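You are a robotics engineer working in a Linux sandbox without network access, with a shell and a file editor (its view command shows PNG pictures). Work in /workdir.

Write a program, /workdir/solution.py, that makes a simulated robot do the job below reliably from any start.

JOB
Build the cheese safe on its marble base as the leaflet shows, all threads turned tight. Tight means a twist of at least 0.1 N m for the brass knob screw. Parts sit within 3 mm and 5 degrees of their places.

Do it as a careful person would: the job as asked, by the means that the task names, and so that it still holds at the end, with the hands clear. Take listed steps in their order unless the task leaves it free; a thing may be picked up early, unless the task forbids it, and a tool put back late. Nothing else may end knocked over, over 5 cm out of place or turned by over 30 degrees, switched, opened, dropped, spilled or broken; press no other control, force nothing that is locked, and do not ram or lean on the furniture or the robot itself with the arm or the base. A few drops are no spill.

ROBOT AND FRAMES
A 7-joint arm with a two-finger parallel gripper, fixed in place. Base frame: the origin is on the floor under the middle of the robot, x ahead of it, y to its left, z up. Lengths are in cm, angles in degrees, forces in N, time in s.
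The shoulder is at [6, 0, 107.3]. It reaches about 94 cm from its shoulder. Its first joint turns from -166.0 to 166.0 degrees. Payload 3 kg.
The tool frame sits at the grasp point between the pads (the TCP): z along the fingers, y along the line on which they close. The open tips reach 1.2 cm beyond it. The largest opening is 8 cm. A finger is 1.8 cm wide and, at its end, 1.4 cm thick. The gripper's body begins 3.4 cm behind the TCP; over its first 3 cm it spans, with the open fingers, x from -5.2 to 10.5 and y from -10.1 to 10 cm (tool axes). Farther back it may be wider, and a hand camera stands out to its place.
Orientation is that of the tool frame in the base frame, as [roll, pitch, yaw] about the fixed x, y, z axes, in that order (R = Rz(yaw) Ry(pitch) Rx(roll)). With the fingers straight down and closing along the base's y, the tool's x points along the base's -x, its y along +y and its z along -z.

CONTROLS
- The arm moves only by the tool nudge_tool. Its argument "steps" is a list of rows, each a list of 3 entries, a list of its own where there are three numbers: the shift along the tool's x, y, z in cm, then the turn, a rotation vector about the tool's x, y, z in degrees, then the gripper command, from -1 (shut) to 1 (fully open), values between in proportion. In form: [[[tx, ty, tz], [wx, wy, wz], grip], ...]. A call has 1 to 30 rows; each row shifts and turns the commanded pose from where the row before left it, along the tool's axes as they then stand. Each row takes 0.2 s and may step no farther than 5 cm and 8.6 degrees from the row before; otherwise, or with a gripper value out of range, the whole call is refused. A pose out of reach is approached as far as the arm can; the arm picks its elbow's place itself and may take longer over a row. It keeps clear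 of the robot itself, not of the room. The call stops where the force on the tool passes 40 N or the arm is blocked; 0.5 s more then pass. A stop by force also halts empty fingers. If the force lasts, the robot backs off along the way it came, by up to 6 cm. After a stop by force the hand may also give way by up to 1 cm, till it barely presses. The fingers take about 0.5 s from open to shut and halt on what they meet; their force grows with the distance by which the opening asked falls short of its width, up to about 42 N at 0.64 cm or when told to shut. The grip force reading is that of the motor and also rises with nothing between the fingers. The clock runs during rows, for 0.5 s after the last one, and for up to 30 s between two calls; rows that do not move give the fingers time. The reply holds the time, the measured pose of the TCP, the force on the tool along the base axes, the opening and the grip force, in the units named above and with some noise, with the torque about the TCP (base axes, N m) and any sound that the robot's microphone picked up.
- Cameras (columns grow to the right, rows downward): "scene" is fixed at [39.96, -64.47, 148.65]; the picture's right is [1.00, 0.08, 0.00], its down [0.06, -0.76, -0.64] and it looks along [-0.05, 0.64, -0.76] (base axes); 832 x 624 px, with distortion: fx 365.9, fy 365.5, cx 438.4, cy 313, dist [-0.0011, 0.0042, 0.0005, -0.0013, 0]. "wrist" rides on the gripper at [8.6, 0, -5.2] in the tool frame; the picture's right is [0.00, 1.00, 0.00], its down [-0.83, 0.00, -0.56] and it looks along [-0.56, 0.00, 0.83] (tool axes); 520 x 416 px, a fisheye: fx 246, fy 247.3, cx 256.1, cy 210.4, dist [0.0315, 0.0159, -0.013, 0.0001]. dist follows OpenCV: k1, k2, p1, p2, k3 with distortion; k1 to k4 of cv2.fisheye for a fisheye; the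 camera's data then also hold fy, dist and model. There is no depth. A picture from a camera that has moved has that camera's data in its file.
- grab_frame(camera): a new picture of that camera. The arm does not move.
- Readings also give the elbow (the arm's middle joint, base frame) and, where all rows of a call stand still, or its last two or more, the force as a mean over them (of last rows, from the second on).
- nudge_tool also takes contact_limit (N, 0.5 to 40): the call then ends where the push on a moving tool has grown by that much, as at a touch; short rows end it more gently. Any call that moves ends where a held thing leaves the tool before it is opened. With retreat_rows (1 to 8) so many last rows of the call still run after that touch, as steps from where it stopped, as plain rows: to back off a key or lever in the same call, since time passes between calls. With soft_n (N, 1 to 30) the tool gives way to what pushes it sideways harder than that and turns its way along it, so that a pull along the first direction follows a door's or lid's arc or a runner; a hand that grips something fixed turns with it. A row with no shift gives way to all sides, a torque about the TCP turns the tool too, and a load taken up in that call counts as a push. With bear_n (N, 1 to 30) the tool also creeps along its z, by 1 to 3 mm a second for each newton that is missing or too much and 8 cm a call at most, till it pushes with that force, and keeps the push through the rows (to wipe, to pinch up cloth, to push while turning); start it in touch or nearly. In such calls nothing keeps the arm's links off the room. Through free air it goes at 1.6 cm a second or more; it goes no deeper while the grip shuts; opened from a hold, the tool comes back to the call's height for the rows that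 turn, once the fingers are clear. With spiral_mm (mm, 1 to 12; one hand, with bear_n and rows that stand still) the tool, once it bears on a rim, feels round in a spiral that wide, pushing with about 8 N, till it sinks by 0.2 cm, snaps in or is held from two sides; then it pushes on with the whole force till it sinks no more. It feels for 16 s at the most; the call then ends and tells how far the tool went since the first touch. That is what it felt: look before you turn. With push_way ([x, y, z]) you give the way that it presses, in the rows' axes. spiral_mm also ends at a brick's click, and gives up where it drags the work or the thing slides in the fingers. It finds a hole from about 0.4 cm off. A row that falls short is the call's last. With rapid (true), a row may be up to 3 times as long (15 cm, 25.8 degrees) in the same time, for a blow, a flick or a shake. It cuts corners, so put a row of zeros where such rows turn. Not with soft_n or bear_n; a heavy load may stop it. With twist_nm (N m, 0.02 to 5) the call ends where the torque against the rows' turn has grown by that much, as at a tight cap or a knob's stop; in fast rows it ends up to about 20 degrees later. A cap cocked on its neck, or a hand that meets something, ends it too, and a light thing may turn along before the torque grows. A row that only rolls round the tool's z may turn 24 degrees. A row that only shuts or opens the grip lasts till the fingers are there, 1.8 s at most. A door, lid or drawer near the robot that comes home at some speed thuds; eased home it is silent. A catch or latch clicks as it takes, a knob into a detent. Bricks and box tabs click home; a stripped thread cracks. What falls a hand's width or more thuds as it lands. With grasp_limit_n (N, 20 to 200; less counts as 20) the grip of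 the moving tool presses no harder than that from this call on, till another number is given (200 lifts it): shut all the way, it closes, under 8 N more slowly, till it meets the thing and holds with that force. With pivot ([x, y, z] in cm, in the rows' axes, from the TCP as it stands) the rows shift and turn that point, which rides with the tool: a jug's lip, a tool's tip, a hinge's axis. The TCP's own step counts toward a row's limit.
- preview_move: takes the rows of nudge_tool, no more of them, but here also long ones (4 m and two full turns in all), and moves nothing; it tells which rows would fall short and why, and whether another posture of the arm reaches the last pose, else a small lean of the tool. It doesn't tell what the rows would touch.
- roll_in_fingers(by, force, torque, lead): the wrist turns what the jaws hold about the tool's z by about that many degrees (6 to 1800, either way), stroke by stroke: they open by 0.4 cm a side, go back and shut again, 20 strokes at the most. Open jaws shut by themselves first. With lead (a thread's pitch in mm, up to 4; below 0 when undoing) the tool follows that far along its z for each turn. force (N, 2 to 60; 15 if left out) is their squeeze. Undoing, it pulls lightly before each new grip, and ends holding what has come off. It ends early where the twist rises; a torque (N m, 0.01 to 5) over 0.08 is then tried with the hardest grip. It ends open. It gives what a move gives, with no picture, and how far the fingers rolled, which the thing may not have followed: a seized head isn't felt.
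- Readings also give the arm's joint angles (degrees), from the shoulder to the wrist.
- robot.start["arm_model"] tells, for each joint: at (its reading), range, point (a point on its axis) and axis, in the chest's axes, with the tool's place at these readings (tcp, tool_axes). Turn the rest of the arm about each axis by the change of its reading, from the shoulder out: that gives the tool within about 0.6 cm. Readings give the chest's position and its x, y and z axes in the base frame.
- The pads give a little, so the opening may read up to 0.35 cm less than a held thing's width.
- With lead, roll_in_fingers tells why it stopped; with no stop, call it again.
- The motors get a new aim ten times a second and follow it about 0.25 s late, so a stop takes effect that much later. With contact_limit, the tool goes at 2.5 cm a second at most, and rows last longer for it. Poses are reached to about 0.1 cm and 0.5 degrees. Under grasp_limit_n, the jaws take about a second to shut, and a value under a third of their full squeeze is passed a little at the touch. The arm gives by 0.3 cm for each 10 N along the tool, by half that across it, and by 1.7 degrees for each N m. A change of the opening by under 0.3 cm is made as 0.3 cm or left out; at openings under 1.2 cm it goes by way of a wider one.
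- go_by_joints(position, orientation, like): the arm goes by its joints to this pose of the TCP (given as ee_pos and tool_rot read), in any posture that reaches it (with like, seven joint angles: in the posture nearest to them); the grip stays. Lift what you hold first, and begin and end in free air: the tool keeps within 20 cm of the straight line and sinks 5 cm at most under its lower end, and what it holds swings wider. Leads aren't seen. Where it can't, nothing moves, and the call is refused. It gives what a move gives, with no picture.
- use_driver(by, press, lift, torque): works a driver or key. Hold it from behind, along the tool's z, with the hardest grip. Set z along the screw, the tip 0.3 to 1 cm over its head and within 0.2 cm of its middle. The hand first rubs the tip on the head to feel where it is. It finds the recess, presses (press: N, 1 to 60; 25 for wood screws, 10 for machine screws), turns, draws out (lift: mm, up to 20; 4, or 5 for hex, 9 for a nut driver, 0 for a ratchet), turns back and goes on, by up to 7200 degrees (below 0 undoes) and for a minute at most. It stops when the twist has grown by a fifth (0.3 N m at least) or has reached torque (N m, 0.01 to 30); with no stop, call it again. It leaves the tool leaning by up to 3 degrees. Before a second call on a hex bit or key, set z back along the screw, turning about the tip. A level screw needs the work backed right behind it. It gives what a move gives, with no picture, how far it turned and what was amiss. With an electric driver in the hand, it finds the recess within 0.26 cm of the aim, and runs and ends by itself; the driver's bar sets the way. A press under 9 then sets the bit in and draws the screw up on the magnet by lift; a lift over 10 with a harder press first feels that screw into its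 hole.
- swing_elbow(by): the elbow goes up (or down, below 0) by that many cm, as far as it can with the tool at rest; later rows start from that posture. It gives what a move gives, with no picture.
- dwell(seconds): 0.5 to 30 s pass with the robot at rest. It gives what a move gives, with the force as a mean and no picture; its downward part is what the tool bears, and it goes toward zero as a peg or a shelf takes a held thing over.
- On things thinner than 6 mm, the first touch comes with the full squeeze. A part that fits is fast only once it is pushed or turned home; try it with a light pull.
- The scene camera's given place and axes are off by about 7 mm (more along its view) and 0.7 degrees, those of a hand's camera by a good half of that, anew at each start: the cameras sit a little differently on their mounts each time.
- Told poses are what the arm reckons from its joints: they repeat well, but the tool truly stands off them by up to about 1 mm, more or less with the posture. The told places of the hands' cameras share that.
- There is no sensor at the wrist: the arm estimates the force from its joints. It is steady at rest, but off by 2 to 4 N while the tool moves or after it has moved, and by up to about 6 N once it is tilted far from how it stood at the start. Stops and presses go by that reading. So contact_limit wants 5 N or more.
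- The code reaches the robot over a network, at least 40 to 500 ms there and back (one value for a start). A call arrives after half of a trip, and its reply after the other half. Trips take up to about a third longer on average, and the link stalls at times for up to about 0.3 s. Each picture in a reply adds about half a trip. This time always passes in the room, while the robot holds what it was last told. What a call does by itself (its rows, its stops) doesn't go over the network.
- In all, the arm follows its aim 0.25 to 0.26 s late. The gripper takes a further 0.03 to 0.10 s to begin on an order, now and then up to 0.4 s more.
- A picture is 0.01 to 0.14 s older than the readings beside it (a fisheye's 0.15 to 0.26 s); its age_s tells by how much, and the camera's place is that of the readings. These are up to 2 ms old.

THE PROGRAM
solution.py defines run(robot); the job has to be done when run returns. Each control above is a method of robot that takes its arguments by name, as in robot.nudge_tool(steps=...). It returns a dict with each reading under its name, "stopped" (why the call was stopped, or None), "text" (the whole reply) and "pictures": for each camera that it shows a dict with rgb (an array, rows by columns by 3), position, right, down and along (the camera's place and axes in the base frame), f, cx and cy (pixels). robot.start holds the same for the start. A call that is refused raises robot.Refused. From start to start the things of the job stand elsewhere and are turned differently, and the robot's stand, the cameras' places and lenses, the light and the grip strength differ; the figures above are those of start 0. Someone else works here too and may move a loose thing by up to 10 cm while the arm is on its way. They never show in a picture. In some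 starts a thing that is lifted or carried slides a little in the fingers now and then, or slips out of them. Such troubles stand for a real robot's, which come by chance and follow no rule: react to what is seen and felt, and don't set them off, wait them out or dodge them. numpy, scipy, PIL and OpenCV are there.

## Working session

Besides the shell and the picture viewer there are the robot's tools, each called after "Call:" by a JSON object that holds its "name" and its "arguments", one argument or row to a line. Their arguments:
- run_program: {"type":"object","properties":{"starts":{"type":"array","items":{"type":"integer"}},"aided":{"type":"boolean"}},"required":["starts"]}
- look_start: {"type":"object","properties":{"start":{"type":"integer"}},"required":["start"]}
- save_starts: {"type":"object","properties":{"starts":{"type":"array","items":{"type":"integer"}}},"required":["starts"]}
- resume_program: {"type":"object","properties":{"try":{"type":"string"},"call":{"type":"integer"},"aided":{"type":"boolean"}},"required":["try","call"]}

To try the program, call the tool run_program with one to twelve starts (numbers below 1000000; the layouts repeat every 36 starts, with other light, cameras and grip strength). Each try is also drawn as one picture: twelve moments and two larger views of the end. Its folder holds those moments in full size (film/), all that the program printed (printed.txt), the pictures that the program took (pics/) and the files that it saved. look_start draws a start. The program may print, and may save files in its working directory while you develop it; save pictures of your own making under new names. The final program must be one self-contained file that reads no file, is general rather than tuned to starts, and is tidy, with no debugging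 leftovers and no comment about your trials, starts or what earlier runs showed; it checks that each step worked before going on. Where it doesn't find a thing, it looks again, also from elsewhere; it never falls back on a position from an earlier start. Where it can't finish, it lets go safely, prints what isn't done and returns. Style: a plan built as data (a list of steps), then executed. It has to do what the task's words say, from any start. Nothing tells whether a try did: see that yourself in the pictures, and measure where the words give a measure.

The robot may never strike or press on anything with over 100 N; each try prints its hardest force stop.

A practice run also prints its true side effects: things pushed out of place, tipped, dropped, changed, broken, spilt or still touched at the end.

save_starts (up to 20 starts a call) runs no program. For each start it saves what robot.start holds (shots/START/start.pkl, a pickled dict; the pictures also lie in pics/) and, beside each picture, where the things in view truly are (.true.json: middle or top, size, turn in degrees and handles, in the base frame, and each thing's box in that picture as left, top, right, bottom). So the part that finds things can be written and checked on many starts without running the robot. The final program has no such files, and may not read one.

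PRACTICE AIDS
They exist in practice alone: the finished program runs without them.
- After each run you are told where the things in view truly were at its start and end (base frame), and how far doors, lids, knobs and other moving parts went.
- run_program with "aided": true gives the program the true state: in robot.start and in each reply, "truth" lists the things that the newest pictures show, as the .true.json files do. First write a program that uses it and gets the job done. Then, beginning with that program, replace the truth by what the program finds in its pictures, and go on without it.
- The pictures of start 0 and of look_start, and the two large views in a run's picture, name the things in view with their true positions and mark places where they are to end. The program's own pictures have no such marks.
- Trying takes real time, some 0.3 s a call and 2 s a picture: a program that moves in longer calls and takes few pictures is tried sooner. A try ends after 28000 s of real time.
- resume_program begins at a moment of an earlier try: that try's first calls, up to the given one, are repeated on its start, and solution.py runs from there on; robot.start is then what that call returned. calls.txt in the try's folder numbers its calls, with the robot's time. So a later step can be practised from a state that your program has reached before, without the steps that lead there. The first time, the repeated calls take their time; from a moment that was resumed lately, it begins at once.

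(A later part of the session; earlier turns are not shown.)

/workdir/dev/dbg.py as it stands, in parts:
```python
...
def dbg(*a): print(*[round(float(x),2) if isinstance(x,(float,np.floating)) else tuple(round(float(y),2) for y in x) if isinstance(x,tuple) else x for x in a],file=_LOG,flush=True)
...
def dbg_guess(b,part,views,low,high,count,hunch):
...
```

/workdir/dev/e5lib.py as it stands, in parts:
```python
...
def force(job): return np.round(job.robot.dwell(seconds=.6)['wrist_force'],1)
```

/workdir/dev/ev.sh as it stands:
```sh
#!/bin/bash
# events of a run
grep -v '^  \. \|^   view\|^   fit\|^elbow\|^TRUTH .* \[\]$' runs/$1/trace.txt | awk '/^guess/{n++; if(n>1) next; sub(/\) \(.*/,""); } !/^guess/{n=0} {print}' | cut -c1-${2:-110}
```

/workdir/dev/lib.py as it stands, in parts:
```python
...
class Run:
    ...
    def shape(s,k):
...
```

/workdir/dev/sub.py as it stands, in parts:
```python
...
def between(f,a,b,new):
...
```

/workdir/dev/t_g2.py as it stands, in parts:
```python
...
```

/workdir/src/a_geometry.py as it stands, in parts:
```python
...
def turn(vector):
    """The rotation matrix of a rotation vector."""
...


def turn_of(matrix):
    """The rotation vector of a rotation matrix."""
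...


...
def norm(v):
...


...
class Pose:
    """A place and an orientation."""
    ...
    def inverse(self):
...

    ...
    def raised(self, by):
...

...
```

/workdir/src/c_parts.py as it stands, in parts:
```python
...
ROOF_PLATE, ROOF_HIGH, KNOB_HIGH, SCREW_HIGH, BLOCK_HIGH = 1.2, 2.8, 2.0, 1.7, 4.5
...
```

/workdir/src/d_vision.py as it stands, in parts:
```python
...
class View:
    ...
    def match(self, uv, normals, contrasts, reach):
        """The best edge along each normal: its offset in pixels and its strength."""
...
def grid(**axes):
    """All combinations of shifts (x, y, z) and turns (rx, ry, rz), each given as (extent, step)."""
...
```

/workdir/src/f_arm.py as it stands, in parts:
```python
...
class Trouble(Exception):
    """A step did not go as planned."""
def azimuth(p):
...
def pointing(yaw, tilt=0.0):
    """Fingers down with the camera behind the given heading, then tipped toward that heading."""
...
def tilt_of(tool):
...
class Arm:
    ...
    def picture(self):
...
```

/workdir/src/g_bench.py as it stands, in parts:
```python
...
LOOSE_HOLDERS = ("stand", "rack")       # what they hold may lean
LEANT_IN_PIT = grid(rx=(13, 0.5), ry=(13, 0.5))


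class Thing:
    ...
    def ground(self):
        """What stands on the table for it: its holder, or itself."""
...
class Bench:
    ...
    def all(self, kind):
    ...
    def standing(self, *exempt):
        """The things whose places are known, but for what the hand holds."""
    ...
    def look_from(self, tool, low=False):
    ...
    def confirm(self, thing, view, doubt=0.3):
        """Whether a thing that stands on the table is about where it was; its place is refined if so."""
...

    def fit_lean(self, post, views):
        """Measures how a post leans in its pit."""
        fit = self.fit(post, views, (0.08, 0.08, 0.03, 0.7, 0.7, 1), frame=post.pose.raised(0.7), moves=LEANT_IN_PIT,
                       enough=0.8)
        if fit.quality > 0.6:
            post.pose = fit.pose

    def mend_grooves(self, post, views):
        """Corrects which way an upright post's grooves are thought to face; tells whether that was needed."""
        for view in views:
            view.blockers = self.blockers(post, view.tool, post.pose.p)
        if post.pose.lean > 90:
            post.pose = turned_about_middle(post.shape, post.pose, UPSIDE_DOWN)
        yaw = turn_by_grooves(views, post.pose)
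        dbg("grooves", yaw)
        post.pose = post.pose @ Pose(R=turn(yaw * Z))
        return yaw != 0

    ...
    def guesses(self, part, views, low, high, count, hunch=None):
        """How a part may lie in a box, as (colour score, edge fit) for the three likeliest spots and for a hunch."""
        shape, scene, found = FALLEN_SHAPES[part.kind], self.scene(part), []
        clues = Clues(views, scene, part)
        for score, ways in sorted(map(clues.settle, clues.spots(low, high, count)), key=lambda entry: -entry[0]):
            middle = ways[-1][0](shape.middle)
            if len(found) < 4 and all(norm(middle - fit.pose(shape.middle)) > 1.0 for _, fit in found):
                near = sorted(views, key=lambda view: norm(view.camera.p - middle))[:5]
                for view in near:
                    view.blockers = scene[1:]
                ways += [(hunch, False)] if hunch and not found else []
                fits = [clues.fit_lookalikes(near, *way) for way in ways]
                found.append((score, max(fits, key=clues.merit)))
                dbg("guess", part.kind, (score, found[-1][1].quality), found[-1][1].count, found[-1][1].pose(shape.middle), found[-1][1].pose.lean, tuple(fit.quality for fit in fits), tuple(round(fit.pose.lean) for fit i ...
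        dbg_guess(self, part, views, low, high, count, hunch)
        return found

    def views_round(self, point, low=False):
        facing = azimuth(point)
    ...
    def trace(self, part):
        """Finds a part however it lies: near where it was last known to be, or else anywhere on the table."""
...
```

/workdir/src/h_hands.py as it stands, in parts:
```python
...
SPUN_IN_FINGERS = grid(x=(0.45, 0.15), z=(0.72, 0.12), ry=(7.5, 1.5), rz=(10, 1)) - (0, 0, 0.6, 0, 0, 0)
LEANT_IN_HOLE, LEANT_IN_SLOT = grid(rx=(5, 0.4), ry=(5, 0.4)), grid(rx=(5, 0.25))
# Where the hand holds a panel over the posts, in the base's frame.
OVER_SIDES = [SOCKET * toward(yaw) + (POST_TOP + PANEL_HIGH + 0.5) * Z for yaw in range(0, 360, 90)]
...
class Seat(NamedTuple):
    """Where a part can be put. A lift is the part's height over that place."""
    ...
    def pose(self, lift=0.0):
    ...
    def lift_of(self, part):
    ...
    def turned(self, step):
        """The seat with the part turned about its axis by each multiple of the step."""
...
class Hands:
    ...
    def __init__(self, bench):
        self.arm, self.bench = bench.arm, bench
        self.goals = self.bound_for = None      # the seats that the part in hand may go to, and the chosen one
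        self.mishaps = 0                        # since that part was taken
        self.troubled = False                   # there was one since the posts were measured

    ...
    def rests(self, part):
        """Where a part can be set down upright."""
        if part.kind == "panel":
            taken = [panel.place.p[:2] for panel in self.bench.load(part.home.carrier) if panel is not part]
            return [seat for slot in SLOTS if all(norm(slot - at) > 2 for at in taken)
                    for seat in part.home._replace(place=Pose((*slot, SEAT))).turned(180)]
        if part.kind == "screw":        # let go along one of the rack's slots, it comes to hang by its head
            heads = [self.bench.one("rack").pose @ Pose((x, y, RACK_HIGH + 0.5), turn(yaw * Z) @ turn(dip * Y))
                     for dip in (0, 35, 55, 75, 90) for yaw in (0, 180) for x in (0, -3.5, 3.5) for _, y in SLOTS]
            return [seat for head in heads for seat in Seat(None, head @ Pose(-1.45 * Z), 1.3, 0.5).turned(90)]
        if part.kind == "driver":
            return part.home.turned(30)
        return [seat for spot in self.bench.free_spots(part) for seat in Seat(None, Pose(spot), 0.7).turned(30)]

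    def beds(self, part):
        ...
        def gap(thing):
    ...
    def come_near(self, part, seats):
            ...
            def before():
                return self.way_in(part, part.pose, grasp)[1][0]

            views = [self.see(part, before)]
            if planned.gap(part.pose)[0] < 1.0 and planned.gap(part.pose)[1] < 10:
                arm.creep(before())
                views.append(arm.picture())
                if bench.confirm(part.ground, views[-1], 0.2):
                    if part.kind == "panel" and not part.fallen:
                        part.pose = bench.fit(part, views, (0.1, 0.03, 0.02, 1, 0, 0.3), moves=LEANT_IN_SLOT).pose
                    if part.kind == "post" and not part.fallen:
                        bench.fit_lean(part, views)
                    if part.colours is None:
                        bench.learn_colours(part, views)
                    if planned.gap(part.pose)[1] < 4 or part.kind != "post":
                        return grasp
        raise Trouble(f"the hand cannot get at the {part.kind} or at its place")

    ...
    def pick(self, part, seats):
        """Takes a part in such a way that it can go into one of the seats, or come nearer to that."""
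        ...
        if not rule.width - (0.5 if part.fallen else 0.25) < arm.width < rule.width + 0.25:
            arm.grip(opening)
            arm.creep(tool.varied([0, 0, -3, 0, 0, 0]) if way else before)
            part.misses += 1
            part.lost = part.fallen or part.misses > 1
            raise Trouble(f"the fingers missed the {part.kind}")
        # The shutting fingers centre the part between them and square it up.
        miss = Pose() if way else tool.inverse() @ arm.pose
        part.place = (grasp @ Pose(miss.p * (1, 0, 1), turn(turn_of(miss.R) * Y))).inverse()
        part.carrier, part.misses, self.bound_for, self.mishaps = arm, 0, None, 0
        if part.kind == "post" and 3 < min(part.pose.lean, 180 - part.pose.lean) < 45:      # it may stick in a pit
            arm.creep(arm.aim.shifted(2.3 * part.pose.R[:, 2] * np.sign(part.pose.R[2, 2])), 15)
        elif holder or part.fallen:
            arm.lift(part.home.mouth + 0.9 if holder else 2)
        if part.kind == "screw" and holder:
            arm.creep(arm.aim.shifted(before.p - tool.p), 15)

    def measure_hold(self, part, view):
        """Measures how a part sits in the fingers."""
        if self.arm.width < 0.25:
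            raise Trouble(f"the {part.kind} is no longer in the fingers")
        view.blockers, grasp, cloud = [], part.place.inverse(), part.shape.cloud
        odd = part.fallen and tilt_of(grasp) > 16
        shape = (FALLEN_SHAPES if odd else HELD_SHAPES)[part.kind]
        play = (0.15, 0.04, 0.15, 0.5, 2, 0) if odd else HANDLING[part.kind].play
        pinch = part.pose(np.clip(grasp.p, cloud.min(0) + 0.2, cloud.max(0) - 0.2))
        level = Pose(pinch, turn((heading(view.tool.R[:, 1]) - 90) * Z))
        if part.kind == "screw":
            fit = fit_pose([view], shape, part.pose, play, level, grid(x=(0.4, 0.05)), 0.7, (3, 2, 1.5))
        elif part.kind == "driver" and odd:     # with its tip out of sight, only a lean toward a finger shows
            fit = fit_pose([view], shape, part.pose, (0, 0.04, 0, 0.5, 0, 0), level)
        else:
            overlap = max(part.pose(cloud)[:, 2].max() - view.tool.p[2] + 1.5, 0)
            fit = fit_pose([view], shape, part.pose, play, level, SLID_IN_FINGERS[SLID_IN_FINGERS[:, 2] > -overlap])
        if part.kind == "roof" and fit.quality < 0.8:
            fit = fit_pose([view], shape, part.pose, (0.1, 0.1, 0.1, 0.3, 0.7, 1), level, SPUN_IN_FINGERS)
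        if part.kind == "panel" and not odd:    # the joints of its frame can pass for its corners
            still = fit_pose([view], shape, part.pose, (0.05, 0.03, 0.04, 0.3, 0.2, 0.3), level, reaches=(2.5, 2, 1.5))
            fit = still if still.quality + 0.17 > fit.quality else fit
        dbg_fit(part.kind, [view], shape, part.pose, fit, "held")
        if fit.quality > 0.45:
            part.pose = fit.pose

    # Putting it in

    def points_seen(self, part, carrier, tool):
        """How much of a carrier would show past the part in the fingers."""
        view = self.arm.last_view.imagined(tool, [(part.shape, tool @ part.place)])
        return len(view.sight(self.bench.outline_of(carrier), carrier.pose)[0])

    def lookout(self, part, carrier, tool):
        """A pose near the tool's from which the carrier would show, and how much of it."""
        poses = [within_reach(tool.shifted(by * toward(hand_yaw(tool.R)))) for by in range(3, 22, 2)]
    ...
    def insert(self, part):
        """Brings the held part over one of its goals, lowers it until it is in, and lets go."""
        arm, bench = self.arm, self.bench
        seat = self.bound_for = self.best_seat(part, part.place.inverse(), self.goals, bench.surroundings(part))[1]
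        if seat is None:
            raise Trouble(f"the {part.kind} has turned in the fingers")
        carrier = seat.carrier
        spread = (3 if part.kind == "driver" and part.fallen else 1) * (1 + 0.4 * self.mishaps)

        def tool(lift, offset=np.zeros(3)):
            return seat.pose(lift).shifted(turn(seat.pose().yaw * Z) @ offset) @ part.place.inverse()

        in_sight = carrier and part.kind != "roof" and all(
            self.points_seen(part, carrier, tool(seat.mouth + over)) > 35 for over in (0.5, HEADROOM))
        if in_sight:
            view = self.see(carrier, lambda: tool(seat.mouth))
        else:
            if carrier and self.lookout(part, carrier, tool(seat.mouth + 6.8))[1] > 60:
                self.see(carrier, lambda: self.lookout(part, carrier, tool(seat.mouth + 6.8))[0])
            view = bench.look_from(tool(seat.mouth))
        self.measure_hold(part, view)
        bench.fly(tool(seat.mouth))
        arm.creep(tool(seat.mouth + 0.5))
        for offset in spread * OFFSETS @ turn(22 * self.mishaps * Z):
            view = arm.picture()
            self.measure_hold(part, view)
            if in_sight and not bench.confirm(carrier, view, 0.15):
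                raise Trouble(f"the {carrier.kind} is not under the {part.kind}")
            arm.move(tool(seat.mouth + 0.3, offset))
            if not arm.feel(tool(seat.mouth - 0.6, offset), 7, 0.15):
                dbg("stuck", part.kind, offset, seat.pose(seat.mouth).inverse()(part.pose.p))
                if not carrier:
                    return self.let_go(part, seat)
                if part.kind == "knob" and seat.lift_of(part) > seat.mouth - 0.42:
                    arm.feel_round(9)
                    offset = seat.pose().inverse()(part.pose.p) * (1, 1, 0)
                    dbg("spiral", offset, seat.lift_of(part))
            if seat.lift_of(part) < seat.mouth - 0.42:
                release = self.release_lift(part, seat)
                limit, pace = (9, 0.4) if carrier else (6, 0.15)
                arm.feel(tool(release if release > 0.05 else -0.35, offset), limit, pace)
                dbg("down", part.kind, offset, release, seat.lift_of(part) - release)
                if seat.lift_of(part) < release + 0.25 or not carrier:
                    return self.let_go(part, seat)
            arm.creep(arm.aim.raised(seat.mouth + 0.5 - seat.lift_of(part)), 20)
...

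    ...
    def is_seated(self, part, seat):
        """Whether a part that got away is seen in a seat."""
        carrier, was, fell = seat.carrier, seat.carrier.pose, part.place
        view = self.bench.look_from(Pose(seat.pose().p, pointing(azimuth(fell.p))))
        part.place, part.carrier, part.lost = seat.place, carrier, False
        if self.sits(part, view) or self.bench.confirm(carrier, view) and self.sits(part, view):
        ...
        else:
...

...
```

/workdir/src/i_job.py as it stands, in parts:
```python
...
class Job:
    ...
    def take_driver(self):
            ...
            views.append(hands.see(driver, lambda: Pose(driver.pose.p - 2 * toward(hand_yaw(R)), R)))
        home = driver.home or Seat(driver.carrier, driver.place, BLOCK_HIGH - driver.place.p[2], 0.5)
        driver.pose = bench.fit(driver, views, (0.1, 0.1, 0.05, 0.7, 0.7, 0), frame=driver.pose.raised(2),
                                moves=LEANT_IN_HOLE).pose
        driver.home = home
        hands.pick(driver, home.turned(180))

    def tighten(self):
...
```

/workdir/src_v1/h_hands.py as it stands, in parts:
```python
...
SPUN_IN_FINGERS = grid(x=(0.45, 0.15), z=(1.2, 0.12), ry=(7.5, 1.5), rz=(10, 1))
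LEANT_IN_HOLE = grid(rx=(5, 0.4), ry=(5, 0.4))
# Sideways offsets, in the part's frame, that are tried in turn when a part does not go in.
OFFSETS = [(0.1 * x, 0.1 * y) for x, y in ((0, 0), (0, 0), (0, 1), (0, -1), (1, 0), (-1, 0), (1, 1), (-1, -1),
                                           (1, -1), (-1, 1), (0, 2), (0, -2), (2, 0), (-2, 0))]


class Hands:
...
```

```bash
cd /workdir && python3 - <<'E'
import sys; sys.path.insert(0,'dev'); from sub import *
# lean in holders, unified
sub('g','''LEANT_IN_PIT = grid(rx=(13, 0.5), ry=(13, 0.5))
''','''LEANT_IN_HOLE = grid(rx=(5, 0.4), ry=(5, 0.4))
# How a part may lean in its holder: the height of the pivot, the spread of a fit, and the leans that are tried.
LEANS = {"post": (0.7, (0.08, 0.08, 0.03, 0.7, 0.7, 1), grid(rx=(13, 0.5), ry=(13, 0.5))),
         "panel": (0, (0.1, 0.03, 0.02, 1, 0, 0.3), grid(rx=(6, 0.25))),
         "driver": (2, (0.1, 0.1, 0.07, 0.7, 0.7, 0), LEANT_IN_HOLE)}
''')
between('g','    def fit_lean(self, post, views):','    def mend_grooves(','''    def fit_lean(self, part, views, least=0.6):
        """Measures how a part leans in its holder; tells whether it was seen there."""
        pivot, spread, leans = LEANS[part.kind]
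        fit = self.fit(part, views, spread, frame=part.pose.raised(pivot), moves=leans)
        if fit.quality > least:
            part.pose = fit.pose
        return fit.quality > least

''')
sub('h','''LEANT_IN_HOLE, LEANT_IN_SLOT = grid(rx=(5, 0.4), ry=(5, 0.4)), grid(rx=(5, 0.25))
''','')
sub('h','''                    if part.kind == "panel" and not part.fallen:
                        part.pose = bench.fit(part, views, (0.1, 0.03, 0.02, 1, 0, 0.3), moves=LEANT_IN_SLOT).pose
                    if part.kind == "post" and not part.fallen:
                        bench.fit_lean(part, views)
''','''                    if part.ground.kind in LOOSE_HOLDERS:
                        bench.fit_lean(part, views)
''')
sub('h','''        if part.kind == "driver":
            return self.bench.fit(part, [view], (0.1, 0.1, 0.1, 0.7, 0.7, 0), frame=part.pose.raised(2),
                                  moves=LEANT_IN_HOLE).quality > 0.45
''','''        if part.carrier.kind != "base":
            return self.bench.fit_lean(part, [view], 0.45 if part.kind == "driver" else 0.6)
''')
sub('i','''        home = driver.home or Seat(driver.carrier, driver.place, BLOCK_HIGH - driver.place.p[2], 0.5)
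        driver.pose = bench.fit(driver, views, (0.1, 0.1, 0.05, 0.7, 0.7, 0), frame=driver.pose.raised(2),
                                moves=LEANT_IN_HOLE).pose
        driver.home = home
        hands.pick(driver, home.turned(180))
''','''        driver.home = driver.home or Seat(driver.carrier, driver.place, BLOCK_HIGH - driver.place.p[2], 0.5)
        bench.fit_lean(driver, views, 0)
        hands.pick(driver, driver.home.turned(180))
''')
sub('h','''        carrier, was, fell = seat.carrier, seat.carrier.pose, part.place
        view = self.bench.look_from(Pose(seat.pose().p, pointing(azimuth(fell.p))))
''','''        carrier, fell = seat.carrier, part.place
        view = self.bench.look_from(Pose(seat.pose().p, pointing(azimuth(fell.p))))
        if carrier.kind in LOOSE_HOLDERS:
            self.bench.confirm(carrier, view)
        was = carrier.pose
''')
sub('g','''        dbg_guess(self, part, views, low, high, count, hunch)
        return found
''','''        dbg_guess(self, part, views, low, high, count, hunch)
        twins = [twin.pose(shape.middle) for twin in self.standing(part) if twin.kind == part.kind]
        return [(score, fit) for score, fit in found if all(norm(fit.pose(shape.middle) - p) > 0.5 for p in twins)]
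''')
# caught panels
sub('h','''        """Measures how a part sits in the fingers."""
''','''        """Measures how a part sits in the fingers; tells whether it could."""
''')
sub('h','''        if fit.quality > 0.45:
            part.pose = fit.pose

''','''        if fit.quality > 0.45:
            part.pose = fit.pose
        return fit.quality > 0.45

    def has_turned(self, part):
        """Whether a part has moved in the fingers. A panel that catches by one end does so with hardly any force."""
        was = part.place
        seen = self.measure_hold(part, self.arm.picture())
        dbg("turned?", seen, was.gap(part.place))
        return not seen or was.gap(part.place)[0] > 0.4

''')
sub('h','''        carrier = seat.carrier
        spread =''','''        carrier, between_posts = seat.carrier, part.kind == "panel" and seat.carrier.kind == "base"
        spread =''')
sub('h','''            view = arm.picture()
            self.measure_hold(part, view)
            if in_sight and not''','''            view = arm.picture()
            seen = self.measure_hold(part, view)
            if between_posts and not part.fallen and (not seen or tilt_of(part.place.inverse()) > 9):
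                raise Trouble("the panel has turned in the fingers")
            if in_sight and not''')
sub('h','''            if seat.lift_of(part) < seat.mouth - 0.42:
                release''','''            if seat.lift_of(part) < seat.mouth - 0.42 and not (between_posts and self.has_turned(part)):
                release''')
E
grep -n "def tilt_of" -A4 src/*.py; grep -n "def gap" -A4 src/a_*.py; python3 - <<'E'
import re,glob,numpy as np
for f in sorted(glob.glob('/workdir/runs/06[13]_start*/trace.txt')+glob.glob('/workdir/runs/05[278]_start*/trace.txt')):
    h=[float(m.group(1)) for l in open(f) if (m:=re.match(r'\s+fit \d+ held panel \[[^\]]*\] q([\d.]+) n',l))]
    if h: print(f.split('/')[-2],len(h),sorted(h)[:5],end=' | ')
E
```

```text
src/f_arm.py:37:def tilt_of(tool):
src/f_arm.py-38-    return angle_between(tool.R[:, 2], -Z)
src/f_arm.py-39-
src/f_arm.py-40-
src/f_arm.py-41-def wrist_of(tool):
96:    def gap(self, other):
97-        """The distance and the angle to another pose."""
98-        return norm(self.p - other.p), norm(turn_of(self.R.T @ other.R))
99-
100-    @property
052_start13 8 [0.74, 0.81, 0.86, 0.87, 0.89] | 052_start14 8 [0.79, 0.83, 0.83, 0.88, 0.88] | 052_start15 8 [0.91, 0.92, 0.96, 0.96, 0.97] | 052_start16 8 [0.79, 0.91, 0.92, 0.92, 0.94] | 052_start18 8 [0.78, 0.87, 0.89, 0.89, 0.9] | 052_start21 124 [0.0, 0.0, 0.0, 0.0, 0.0] | 052_start22 8 [0.71, 0.81, 0.88, 0.9, 0.94] | 057_start23 8 [0.74, 0.78, 0.81, 0.88, 0.91] | 057_start24 8 [0.84, 0.84, 0.86, 0.87, 0.9] | 057_start26 8 [0.82, 0.86, 0.9, 0.94, 0.94] | 057_start27 8 [0.75, 0.85, 0.9, 0.95, 0.96] | 057_start30 8 [0.88, 0.9, 0.94, 0.95, 0.96] | 057_start31 42 [0.0, 0.11, 0.13, 0.13, 0.13] | 058_start25 8 [0.87, 0.88, 0.91, 0.96, 0.99] | 058_start28 32 [0.31, 0.31, 0.31, 0.33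, 0.33] | 058_start32 8 [0.78, 0.82, 0.86, 0.91, 0.95] | 058_start33 8 [0.7, 0.73, 0.77, 0.78, 0.81] | 058_start34 8 [0.87, 0.88, 0.88, 0.92, 0.95] | 058_start35 8 [0.82, 0.88, 0.88, 0.9, 0.94] | 061_start36 8 [0.9, 0.91, 0.94, 0.95, 0.95] | 061_start37 8 [0.83, 0.9, 0.91, 0.92, 0.95] | 061_start39 8 [0.7, 0.77, 0.78, 0.81, 0.83] | 061_start40 8 [0.82, 0.87, 0.88, 0.9, 0.9] | 061_start47 8 [0.84, 0.86, 0.88, 0.9, 0.91] | 061_start55 9 [0.77, 0.88, 0.9, 0.94, 0.97] | 061_start65 8 [0.71, 0.74, 0.84, 0.87, 0.87] | 063_start38 8 [0.73, 0.92, 0.94, 0.95, 0.96] | 063_start41 2 [0.82, 0.83] | 063_start42 8 [0.91, 0.91, 0.92, 0.94, 0.96] | 063_start44 8 [0.78, 0.82, 0.83, 0.86, 0.88] | 063_start45 8 [0.79, 0.79, 0.9, 0.9, 0.91] | 063_start46 8 [0.79, 0.83, 0.83, 0.83, 0.84] | 063_start48 8 [0.79, 0.81, 0.88, 0.9, 0.9] | 063_start49 33 [0.34, 0.39, 0.4, 0.4, 0.4] | 
```

```bash
cd /workdir && grep "held panel\|^stuck\|^down\|TROUBLE\|^grasp panel\|^STEP slide in\|^width panel" runs/058_start28/trace.txt | awk '/STEP slide in panel 1/{p=1} p' | cut -c1-120 | sed 's/  */ /g' | head -64; for r in 057_start31 058_start32 058_start35 063_start46 057_start26; do echo == $r; grep "held panel\|^grasp panel\|^down panel\|TROUBLE.*panel" runs/$r/trace.txt | awk '/^grasp panel/{p=($0 !~ /\[0\.  0\.  9\.8\]/)} p' | cut -c1-100 | sed 's/  */ /g' | head -8; done
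```

```text
STEP slide in panel 1 call 223 cpu 73
grasp panel yaw 180.0 tilt 0.0 (1.0, 0.0, 0.0) [0. 0. 9.8] to base 0.0
width panel 0.54
 fit 126 held panel [67] q0.97 n77 [-0.03 -0.01 -0.01 0.06 0.01 0.03] | [40.18 48.98 89.79] -134.12 T [-0.02 -0.02 
 fit 127 held panel [68] q0.97 n77 [-0.09 -0.08 0.03 -0.3 0.35 0.01] | [40.19 48.9 87.32] -134.14 T [-0.07 -0.08 
down panel [0. 0. 0.] 1.6 -0.19
STEP slide in panel 2 call 246 cpu 74
grasp panel yaw 180.0 tilt 0.0 (0.98, 0.0, 0.0) [0. 0. 9.8] to base 0.0
width panel 0.54
TROUBLE slide in panel 2 it slipped out of the fingers (forced)
grasp panel yaw 180.0 tilt 0.0 (0.98, 44.03, 44.03) [4.2 0. 9.2] to base 0.0
width panel 0.55
 fit 193 held panel [82] q0.95 n62 [-0.02 0.01 0.01 0.16 0.14 0.08] | [40.36 39.12 89.78] -43.97 T [-0. 0.02 
 fit 194 held panel [83] q0.94 n62 [-0.01 0.01 0. 0.04 0.03 0.03] | [40.36 39.15 87.31] -43.91 T [-0. 0.04 
down panel [0. 0. 0.] -0.0 0.03
STEP slide in panel 3 call 303 cpu 109
grasp panel yaw 180.0 tilt 0.0 (1.0, 0.0, 0.0) [0. 0. 9.8] to base 0.0
width panel 0.53
 fit 208 held panel [90] q0.97 n77 [-0.02 -0.02 -0.04 -0.05 0.02 -0.01] | [50.21 39.33 89.86] -133.65 T [0. 0.03 0.
 fit 209 held panel [91] q0.75 n77 [-0.06 -0.07 -0.01 -0.15 0.14 -0.06] | [50.25 39.32 87.29] -133.72 T [-0.04 -0.06 
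down panel [0. 0. 0.] 1.5 0.04
STEP slide in panel 4 call 333 cpu 112
grasp panel yaw 180.0 tilt 0.0 (0.98, 0.0, 0.0) [0. 0. 9.8] to base 0.0
width panel 0.53
TROUBLE slide in panel 4 it slipped out of the fingers
grasp panel yaw 180.0 tilt 0.0 (0.06, 90.12, 90.12) [-5.2 0. 9.2] to base 0.0
width panel 0.53
 fit 266 held panel [105] q0.67 n33 [ 1.87 -1.77 0.06 -6.94 -7.3 -0.01] | [52.03 47.31 89.89] -43.54 T [ 0.2 -0.39 
 fit 267 held panel [106] q0.79 n33 [-0.46 0.44 -0.16 -1.48 -1.57 0.07] | [49.69 49.53 87.11] -43.28 T [-0.34 0.16 
down panel [0. 0. 0.] 1.2 5.55
 fit 269 held panel [107] q0.35 n34 [ 0.43 -0.4 0.19 -5.46 -5.83 -0. ] | [50.63 48.78 87.27] -43.04 T [-1.26 1.23 
down panel [0. 0. 0.] 1.2 5.71
 fit 271 held panel [108] q0.33 n33 [-0.57 0.53 -1.06 6.14 6.57 0. ] | [49.45 49.82 86.17] -43.03 T [-1.15 1.09 
down panel [0. 0.1 0. ] 1.2 5.9
 fit 273 held panel [109] q0.36 n33 [ 1.53 -1.42 0.91 -6.87 -7.29 0.08] | [51.7 47.79 88.05] -43.15 T [-0.29 0.28 
down panel [ 0. -0.1 0. ] 1.2 5.71
 fit 275 held panel [110] q0.31 n32 [ 1.91 -1.79 1.11 -6.85 -7.29 0. ] | [51.77 47.44 88.28] -43.2 T [ 0.08 -0.1 -
down panel [0.1 0. 0. ] 1.2 5.8
 fit 277 held panel [111] q0.44 n32 [ 1.5 -1.39 1.52 -6.93 -7.45 -0.01] | [51.48 47.85 88.75] -42.9 T [-0.4 0.32 -
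down panel [-0.1 0. 0. ] 1.2 5.76
 fit 279 held panel [112] q0.33 n33 [-0.05 0.05 -0.59 0.68 0.73 0. ] | [49.83 49.33 86.52] -43.02 T [-1.17 1.07 
down panel [0.1 0.1 0. ] 1.2 5.87
 fit 281 held panel [113] q0.33 n33 [ 0.48 -0.45 0.07 -4.08 -4.36 -0. ] | [50.67 48.79 87.18] -43.07 T [-1.09 1.01 
down panel [-0.1 -0.1 0. ] 1.2 5.77
 fit 283 held panel [114] q0.36 n33 [ 1.38 -1.27 0.85 -6.22 -6.63 0.07] | [51.66 47.88 88.13] -43.02 T [-0.3 0.36 
down panel [ 0.1 -0.1 0. ] 1.2 5.9
 fit 285 held panel [115] q0.31 n32 [-0.57 0.54 -1.06 6.16 6.57 -0. ] | [49.57 49.56 86.08] -43.12 T [-1.16 1.12 
down panel [-0.1 0.1 0. ] 1.2 5.79
 fit 287 held panel [116] q0.33 n33 [-0.57 0.53 -1.05 6.15 6.56 -0. ] | [49.33 49.93 86.03] -43.11 T [-1.26 1.19 
down panel [0. 0.2 0. ] 1.2 6.03
 fit 289 held panel [117] q0.31 n32 [ 1.72 -1.61 1.04 -6.17 -6.59 0. ] | [52.3 47.82 88.3 ] -43.11 T [ 0.03 -0. 
down panel [ 0. -0.2 0. ] 1.2 5.85
 fit 291 held panel [118] q0.33 n33 [-0.58 0.54 -1. 3.43 3.66 -0. ] | [49.45 49.6 86.03] -43.09 T [-1.41 1.32 
down panel [0.2 0. 0. ] 1.2 5.82
 fit 293 held panel [119] q0.33 n33 [-1.07 1.01 -1.29 5.46 5.82 0.01] | [48.96 50.18 85.9 ] -43.13 T [-1.78 1.66 
down panel [-0.2 0. 0. ] 1.2 5.71
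TROUBLE slide in panel 4 the panel does not go in
 fit 296 held panel [120] q0.48 n33 [ 0.88 -0.82 1.37 -7.14 -7.66 -0.02] | [50.86 48.46 91.11] -42.97 T [-0.96 0.96 
 fit 297 held panel [121] q0.59 n22 [ 0.89 -0.83 0.31 -5.93 -6.37 0. ] | [50.81 48.45 87.58] -42.96 T [-0.71 0.65 
stuck panel [0. 0. 0.] [ 0.06 -0.01 -0.11]
 fit 299 held panel [122] q0.55 n22 [-0.02 0.02 0.01 0.12 0.13 -0. ] | [50.01 49.22 87.24] -43.28 T [-0.74 0.68 
stuck panel [0. 0. 0.] [ 0.15 0.06 -0.13]
 fit 301 held panel [123] q0.68 n22 [-0.05 0.05 0.03 0.3 0.32 -0. ] | [50.16 49.2 87.29] -42.78 T [-0.75 0.69 
stuck panel [0.05 0.13 0. ] [ 0.22 0.19 -0.17]
== 057_start31
grasp panel yaw 180.0 tilt 20.0 (0.35, 37.65, 39.51) [4.2 0. 9.2] to base 0.0
 fit 220 held panel [86] q0.89 n27 [-0.07 -0.01 -0.07 -0.3 0.43 0. ] | [53.91 37.58 89.94] -14
 fit 221 held panel [87] q0.93 n28 [ 0.05 0.04 0.02 0.13 -0.23 0. ] | [53.95 37.67 87.33] -14
down panel [0. 0. 0.] 0.6 -0.0
== 058_start32
grasp panel yaw 180.0 tilt 0.0 (0.59, 89.67, 89.67) [0. 0. 9.2] to base 0.0
 fit 167 held panel [78] q0.97 n66 [-0.14 0.11 0.5 -0.23 -0.23 -0.11] | [34.75 32.84 90.28] -42
 fit 168 held panel [79] q0.95 n66 [ 0.03 -0.03 -0. -0.12 -0.11 -0. ] | [35.01 32.7 87.27] -42
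down panel [0. 0. 0.] 2.6 0.07
== 058_start35
grasp panel yaw 180.0 tilt 0.0 (0.94, 89.79, 89.79) [5.2 0. 9.2] to base 0.0
 fit 174 held panel [72] q1.00 n58 [ 0.34 0.59 -0. 4.31 -2.64 -0.02] | [35.85 59.25 89.81] -12
 fit 175 held panel [73] q1.00 n58 [ 0. -0.02 -0. -0.04 -0.04 0.02] | [35.57 58.62 87.36] -12
down panel [0. 0. 0.] 2.3 -0.14
== 063_start46
grasp panel yaw 180.0 tilt 0.0 (0.81, 89.44, 89.44) [5.2 0. 9.2] to base 0.0
 fit 423 held panel [105] q0.83 n60 [-0.4 0.5 0.89 5.36 4.28 0.01] | [29.31 40.81 94.04] -5
 fit 424 held panel [106] q0.88 n60 [-0. -0.01 -0. -0.01 0.01 -0.01] | [29.65 40.26 87.36] -5
down panel [0. 0. 0.] 2.9 -0.08
== 057_start26
grasp panel yaw 180.0 tilt 0.0 (0.5, 89.96, 89.96) [5.2 0. 9.2] to base 0.0
 fit 202 held panel [85] q0.98 n52 [ 0.59 0.39 0.49 2.73 -4.28 -0.02] | [53.21 43.56 90.32] -14
 fit 203 held panel [86] q0.90 n52 [-0.04 -0.02 -0.02 -0.16 0.24 -0.01] | [52.61 43.17 87.29] -14
down panel [0. 0. 0.] 2.8 -0.02
```

```bash
cd /workdir && python3 - <<'E'
import sys; sys.path.insert(0,'dev'); from sub import *
sub('h','''            if between_posts and not part.fallen and (not seen or tilt_of(part.place.inverse()) > 9):
''','''            if between_posts and (not seen or part.place.gap(self.first_hold)[1] > 9):
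''')
sub('h','''        self.mishaps = 0                        # since that part was taken
''','''        self.first_hold = None                  # that part's place in the fingers when it was taken
        self.mishaps = 0                        # since then
''')
sub('h','''        part.place = (grasp @ Pose(miss.p * (1, 0, 1), turn(turn_of(miss.R) * Y))).inverse()
''','''        part.place = self.first_hold = (grasp @ Pose(miss.p * (1, 0, 1), turn(turn_of(miss.R) * Y))).inverse()
''')
E
sed -n 33,90p dev/dbg.py; cat dev/build.py
```

```text
def dbg_step(job,name):
    dbg('STEP',name,'call',_N[0],'cpu %.0f'%time.process_time()); b=job.bench; P=lambda p:None if p is None else (p.p,p.R)
    _REC['steps'].append(dict(_state(b),name=name)); _STEP[0]=name; _JOB[0]=job
_STEP=[None]; _JOB=[None]
_picture=Arm.picture
def _pic(self):
    v=_picture(self); v.index=len(_REC['views']); v.truth=_LAST[0].get('truth',[])
    _REC['views'].append(dict(call=_N[0],tool=(v.tool.p,v.tool.R),width=self.width,f=v.focal,c=v.centre,dist=v.distortion,truth=v.truth)); dbg('   view',v.index,'call',_N[0]); return v
Arm.picture=_pic; _LAST=[None]
_SEEN={}
def _watch(o):
    for t in o.get('truth',[]):
        k=_NAMES.get(t['name'],t['name'])
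        if k in('post','panel'): continue
        c=np.array(t['centre']); old=_SEEN.get(k); _SEEN[k]=(c,_N[0])
        if old is not None and norm(c-old[0])>1 and abs(c[2]-old[0][2])<.3 and c[2]<(83 if k=='base' else 77): dbg('MOVED',k,old[0],'->',c,'calls',old[1],_N[0])
def dbg_truth(kind):
    dbg('TRUTH',kind,[(t['centre'],t['yaw'],t['tilt']) for t in _LAST[0].get('truth',[]) if _NAMES.get(t['name'])==kind and (kind not in('post','panel') or t['tilt']>3 or abs(t['centre'][2]-80.8)>.3 and kind=='post' or kind=='panel' and min(abs(t['centre'][2]-z) for z in (79.7,81.1))>.3)])
class _Robot:
    def __init__(s,r): s._r=r; s.start=r.start; s.Refused=r.Refused
    def __getattr__(s,n):
        def call(**k):
            if _N[0]>CAP[0]: raise SystemExit('too many calls')
            _N[0]+=1; _LAST[0]=getattr(s._r,n)(**k); _watch(_LAST[0]); return _LAST[0]
        return call
_run=run
RESUME=None; CAP=[850]; TRIES=[99]
_recover=Hands.recover
def _rec(self):
    TRIES[0]-=1
    if TRIES[0]<0: raise SystemExit('too many troubles')
    _recover(self); _REC['steps'].append(dict(_state(self.bench),name=_STEP[0]+'#%d'%len(_REC['steps']))); dbg('SNAP',_REC['steps'][-1]['name'],'call',_N[0])
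Hands.recover=_rec
def run(robot):
    robot=_Robot(robot)
    try:
        if RESUME:
            folder,name=RESUME; st=[s for s in pickle.load(open(f'/workdir/runs/{folder}/rec.pkl','rb'))['steps'] if s['name']==name][-1] if isinstance(folder,str) else folder
            _N[0]=st['call']; robot.start=dict(robot.start); robot.start['pictures']=robot.grab_frame(camera='wrist')['pictures']
            init=Job.__init__
            def restore(job,r):
                init(job,r); b=job.bench; job.arm.mount=Pose(*st['mount']); job.arm.told_mount=Pose(*st['told']); job.arm.opening=st['opening']; job.arm.skew=st.get('skew',np.zeros(2)); job.arm.aim=skewed(job.arm.aim,job.arm.skew); b.table_z,b.table_tint,b.table=*st['table'][:2],Pose(*st['table'][2])
                b.things=[Thing(k,Pose(*p)) for k,p,_ in st['things']]
                for t,(_,_,c) in zip(b.things,st['things']): t.carrier=None if c is None else job.arm if c<0 else b.things[c]
                for t,(l,f,c,h) in zip(b.things,st.get('extra',[])):
                    t.lost,t.fallen=l,f; t.home=h and Seat(b.things[h[0]],Pose(*h[1]),h[2],h[3])
                    if c: t.colours=np.zeros(np.prod(BINS),np.float32); t.colours[c[0]]=c[1]
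                if job.hands.held: job.hands.goals=job.hands.rests(job.hands.held)
                job.base=b.one('base'); job.views=None; job.arm.picture()
            Job.__init__=restore; del PLAN[:[p[0] for p in PLAN].index(name.split('#')[0])]
        _run(robot)
    finally:
        dbg('END cpu %.0f'%time.process_time()); pickle.dump(_REC,open('rec.pkl','wb'))
"""build.py [final] | [resume RUN 'step name'] | [tail files]"""
import glob,sys,re,pickle
s=''.join(open(f).read() for f in sorted(glob.glob('/workdir/src/*.py')))
a=sys.argv[1:]
if a[:1]==['final']:
    s=''.join(l for l in s.splitlines(True) if not re.match(r'\s*dbg\w*\(',l))
else:
    s+=open('/workdir/dev/dbg.py').read()
    if a[:1]==['resume']:
        import numpy as np
        folder=glob.glob(f'/workdir/runs/{a[1]}*')[0]; st=[x for x in pickle.load(open(folder+'/rec.pkl','rb'))['steps'] if x['name'].startswith(a[2]) and ('#' in x['name'])==('#' in a[2])][-1]
        if not isinstance(st['table'][2],tuple):
            g={}; exec(open('/workdir/dev/lib.py').read(),g); t=g['table_of'](g['Run'](folder.split('/')[-1]),st); st['table']=(*st['table'][:2],(t.p,t.R))
        s+=f"\nRESUME=(pickle.loads({pickle.dumps(st)!r}),{st['name']!r})\n"; print('resume',folder.split('workdir/')[1],'call',st['call']); a=a[3:]
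    for f in a: s+=open(f).read()
open('/workdir/solution.py','w').write(s); compile(s,'solution.py','exec')
```

```bash
cd /workdir && sed -i 's/if job.hands.held: job.hands.goals=job.hands.rests(job.hands.held)/if job.hands.held: job.hands.goals=job.hands.rests(job.hands.held); job.hands.first_hold=job.hands.held.place/' dev/dbg.py && grep "SNAP\|TROUBLE\|^TRACE\|STEP slide in" runs/063_start49/trace.txt | head -20; python3 dev/lint.py; python3 dev/build.py resume 063_start49 'slide in panel 1'
```

```text
STEP slide in panel 1 call 190 cpu 49
TROUBLE slide in panel 1 the panel does not go in
SNAP slide in panel 1#12 call 277
TROUBLE slide in panel 1 the panel does not go in
SNAP slide in panel 1#13 call 369
TRACE panel [63.23 32.93 74.31]
TROUBLE slide in panel 1 the panel was not found again
SNAP slide in panel 1#14 call 471
TRACE panel [63.23 32.93 74.31]
TROUBLE slide in panel 1 the panel was not found again
SNAP slide in panel 1#15 call 572
TRACE panel [63.23 32.93 74.31]
TROUBLE slide in panel 1 the panel was not found again
SNAP slide in panel 1#16 call 666
TRACE panel [63.23 32.93 74.31]
TROUBLE slide in panel 1 the panel was not found again
SNAP slide in panel 1#17 call 752
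TRACE panel [63.23 32.93 74.31]
TROUBLE slide in panel 1 the panel was not found again
SNAP slide in panel 1#18 call 846
unused globals ['run']
unread attrs set()
undefined set()
2850 lines
resume runs/063_start49 call 190
```

```bash
cd /workdir && python3 dev/build.py resume 063_start49 'slide in panel 1#14'
```

```text
resume runs/063_start49 call 471
```

Call:
{"name": "resume_program", "arguments": {
  "try": "runs/063_start49",
  "call": 471,
  "aided": true
}}

```text
start 49: the program ran to its end; ended at 2153 s after 295 calls; force stops 0; side effects: none; picture: runs/064_start49/film.png
truly, at the start (base frame, cm): marble base middle [52.2, 50.9, 82.1], turned -49.0 degrees; beech spacer sleeve middle [41.5, 40.3, 76.1], turned 65.0 degrees; round cheese shelf middle [30.4, 56.2, 75.1], turned 117.0 degrees; grooved post middle [13.9, 67.7, 80.8], turned -58.0 degrees; grooved post middle [17.1, 62.6, 80.8], turned -58.0 degrees; grooved post middle [22.2, 65.7, 80.8], turned -58.0 degrees; grooved post middle [19.0, 70.9, 80.8], turned -58.0 degrees; gauze panel middle [63.2, 33.0, 79.7], turned -43.0 degrees; gauze panel middle [65.9, 35.9, 79.7], turned -43.0 degrees; gauze panel middle [68.6, 38.9, 79.7], turned -43.0 degrees; gauze panel middle [71.3, 41.8, 79.7], turned -43.0 degrees; green safe roof middle [41.6, 75.1, 75.4], turned 104.0 degrees; white china knob middle [62.4, 15.6, 75.0], turned 101.0 degrees; brass knob screw middle [71.5, 18.1, 78.0], turned -34.0 degrees; panel holder middle [67.3, 37.4, 75.3], turned -43.0 degrees; post holder middle [18.0, 66.7, 75.1], turned -58.0 degrees
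truly, at the end (base frame, cm): marble base middle [43.6, 51.1, 82.1], turned -51.0 degrees; beech spacer sleeve middle [43.6, 51.1, 78.3], turned 75.0 degrees; round cheese shelf middle [43.6, 51.1, 81.5], turned 85.0 degrees; grooved post middle [42.6, 41.2, 80.8], turned 38.0 degrees; grooved post middle [33.8, 52.1, 80.8], turned -51.0 degrees; grooved post middle [53.5, 50.1, 80.8], turned 129.0 degrees; gauze panel middle [39.2, 56.5, 81.1], turned -141.0 degrees; gauze panel middle [38.2, 46.7, 81.1], turned 129.0 degrees; gauze panel middle [48.1, 45.6, 81.1], turned 39.0 degrees; gauze panel middle [49.1, 55.5, 81.1], turned 129.0 degrees; green safe roof middle [43.6, 51.1, 87.6], turned 129.0 degrees; white china knob middle [43.6, 51.1, 90.0], turned 138.0 degrees; brass knob screw middle [43.6, 51.1, 90.5], turned 0.0 degrees; cross screwdriver middle [74.8, 23.0, 84.8], turned -131.0 degrees; screwdriver holder middle [73.2, 20.6, 76.2], turned -34.0 degrees; panel holder middle [67.0, 37.5, 75.3], turned -44.0 degrees
The cheese safe is built.
```

```bash
cd /workdir && bash dev/ev.sh 064_start49 130 | head -50; grep "held panel" runs/064_start49/trace.txt | cut -c1-110
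```

```text
STEP slide in panel 1 call 473 cpu 1
TRACE panel [63.23 32.93 74.31]
TRUTH panel [([63.6, 32.1, 82.1], 156.0, 101)]
guess panel (0.3, 0.53) 367 [63.67 32.07 82.01] 101.08 (0.12, 0.53, 0.53
TRUTH panel [([63.6, 32.1, 82.1], 156.0, 101)]
push panel [-3.92  3.57  0.  ] from [63.66 32.07 82.  ] toward [60.33 35.1  76.91] [68.5  27.65 83.15]
guess panel (0.28, 0.47) 206 [61.88 34.04 81.2 ] 90.09 (0.1, 0.24, 0.47, 0.2
TRUTH panel [([61.9, 34.1, 81.2], -134.0, 90)]
make way base [-9.33  0.    0.  ] 0.52 -0.49
slide base [-9.33  0.    0.  ] 0.99 0.0
MOVED base [52.3 50.9 82.1] -> [45.6 51.  82.1] calls 516 517
MOVED base [45.6 51.  82.1] -> [43.6 51.1 82.1] calls 517 518
guess panel (0.28, 0.39) 181 [61.87 34.09 81.21] 89.86 (0.06, 0.19, -0.0, 0.39
TRUTH panel [([61.9, 34.1, 81.2], -134.0, 90)]
grasp panel yaw 180.0 tilt 40.0 (1.0, 49.86, 89.86) [3.  0.  9.2] to base 0.0
width panel 0.56
turned? True (0.04, 0.22)
down panel [0. 0. 0.] 1.1 -0.0
STEP slide in panel 2 call 552 cpu 47
grasp panel yaw 180.0 tilt 0.0 (0.99, 0.0, 0.0) [0.  0.  9.8] to base 0.0
width panel 0.53
turned? True (0.03, 0.11)
down panel [0. 0. 0.] 1.4 0.08
STEP slide in panel 3 call 575 cpu 49
grasp panel yaw 180.0 tilt 0.0 (1.0, 0.0, 0.0) [0.  0.  9.8] to base 0.0
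width panel 0.53
turned? True (0.01, 0.04)
down panel [0. 0. 0.] 1.4 -0.15
STEP slide in panel 4 call 598 cpu 51
grasp panel yaw 180.0 tilt 0.0 (0.98, 0.0, 0.0) [0.  0.  9.8] to base 0.0
width panel 0.53
turned? True (0.03, 0.08)
down panel [0. 0. 0.] 1.4 0.06
STEP put on the roof call 621 cpu 53
grasp roof yaw 50.0 tilt 15.0 (0.99, 15.0, 0.0) [0.   0.   2.71] to base 0.0
width roof 4.31
down roof [0. 0. 0.] 0 -0.03
STEP put on the knob call 644 cpu 55
grasp knob yaw 20.0 tilt 0.0 (1.0, 0.0, 0.0) [0.  0.  1.6] to base 0.0
width knob 3.3
down knob [0. 0. 0.] -0.0 -0.06
STEP run the screw into the knob call 665 cpu 56
grasp screw yaw -50.0 tilt 10.0 (0.38, 10.0, 0.0) [0.   0.   2.76] to base 0.0
width screw 0.92
down screw [0. 0. 0.] 0.0 -0.05
screw top 0.39
STEP tighten the screw call 730 cpu 61
grasp driver yaw 90.0 tilt 0.0 (0.99, 0.69, 0.69) [ 0.   0.  17.7] to block 0.0
width driver 3.16
driven 127.0 the twist has grown 0.0
   fit 108 held panel [20] q0.85 n39 [ 0.01  0.02 -0.01  0.07 -0.11  0.  ] | [39.32 56.57 90.39] -140.89 T [0.
   fit 109 held panel [21] q0.85 n39 [ 0.01  0.02  0.    0.07 -0.   -0.  ] | [39.28 56.54 87.25] -140.88 T [0.
   fit 111 held panel [22] q0.85 n39 [-0.03 -0.03 -0.01 -0.16  0.15  0.  ] | [39.1  56.46 86.16] -140.92 T [ 0
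   fit 117 held panel [26] q0.91 n76 [ 0.02  0.   -0.01  0.11  0.01  0.07] | [38.23 46.62 89.8 ] -50.34 T [ 0.
   fit 118 held panel [27] q0.89 n76 [ 0.01 -0.01  0.01 -0.03 -0.02  0.01] | [38.21 46.7  87.3 ] -50.86 T [ 0.
   fit 120 held panel [28] q0.89 n76 [-0.02  0.02 -0.01  0.09  0.07 -0.  ] | [38.14 46.72 86.22] -50.85 T [-0.
   fit 126 held panel [32] q0.86 n76 [-0.03 -0.03 -0.03  0.04 -0.01 -0.01] | [47.97 45.64 89.76] -141.16 T [0.
   fit 127 held panel [33] q0.89 n76 [-0.01 -0.01 -0.01 -0.04  0.05 -0.  ] | [48.07 45.65 87.23] -140.66 T [ 0
   fit 129 held panel [34] q0.67 n76 [ 0.    0.    0.01  0.03 -0.03  0.01] | [48.05 45.57 86.16] -140.66 T [ 0
   fit 135 held panel [38] q0.87 n76 [ 0.02 -0.01 -0.01  0.03 -0.01  0.06] | [48.97 55.46 89.77] -50.78 T [-0.
   fit 136 held panel [39] q0.84 n76 [ 0.   -0.01 -0.   -0.03 -0.02  0.02] | [49.06 55.45 87.29] -50.74 T [-0.
   fit 138 held panel [40] q0.78 n76 [-0.02  0.02 -0.02  0.05  0.06 -0.01] | [49.04 55.54 86.15] -50.78 T [-0.
```

```bash
cd /workdir && python3 dev/build.py
```

```text
(no output)
```

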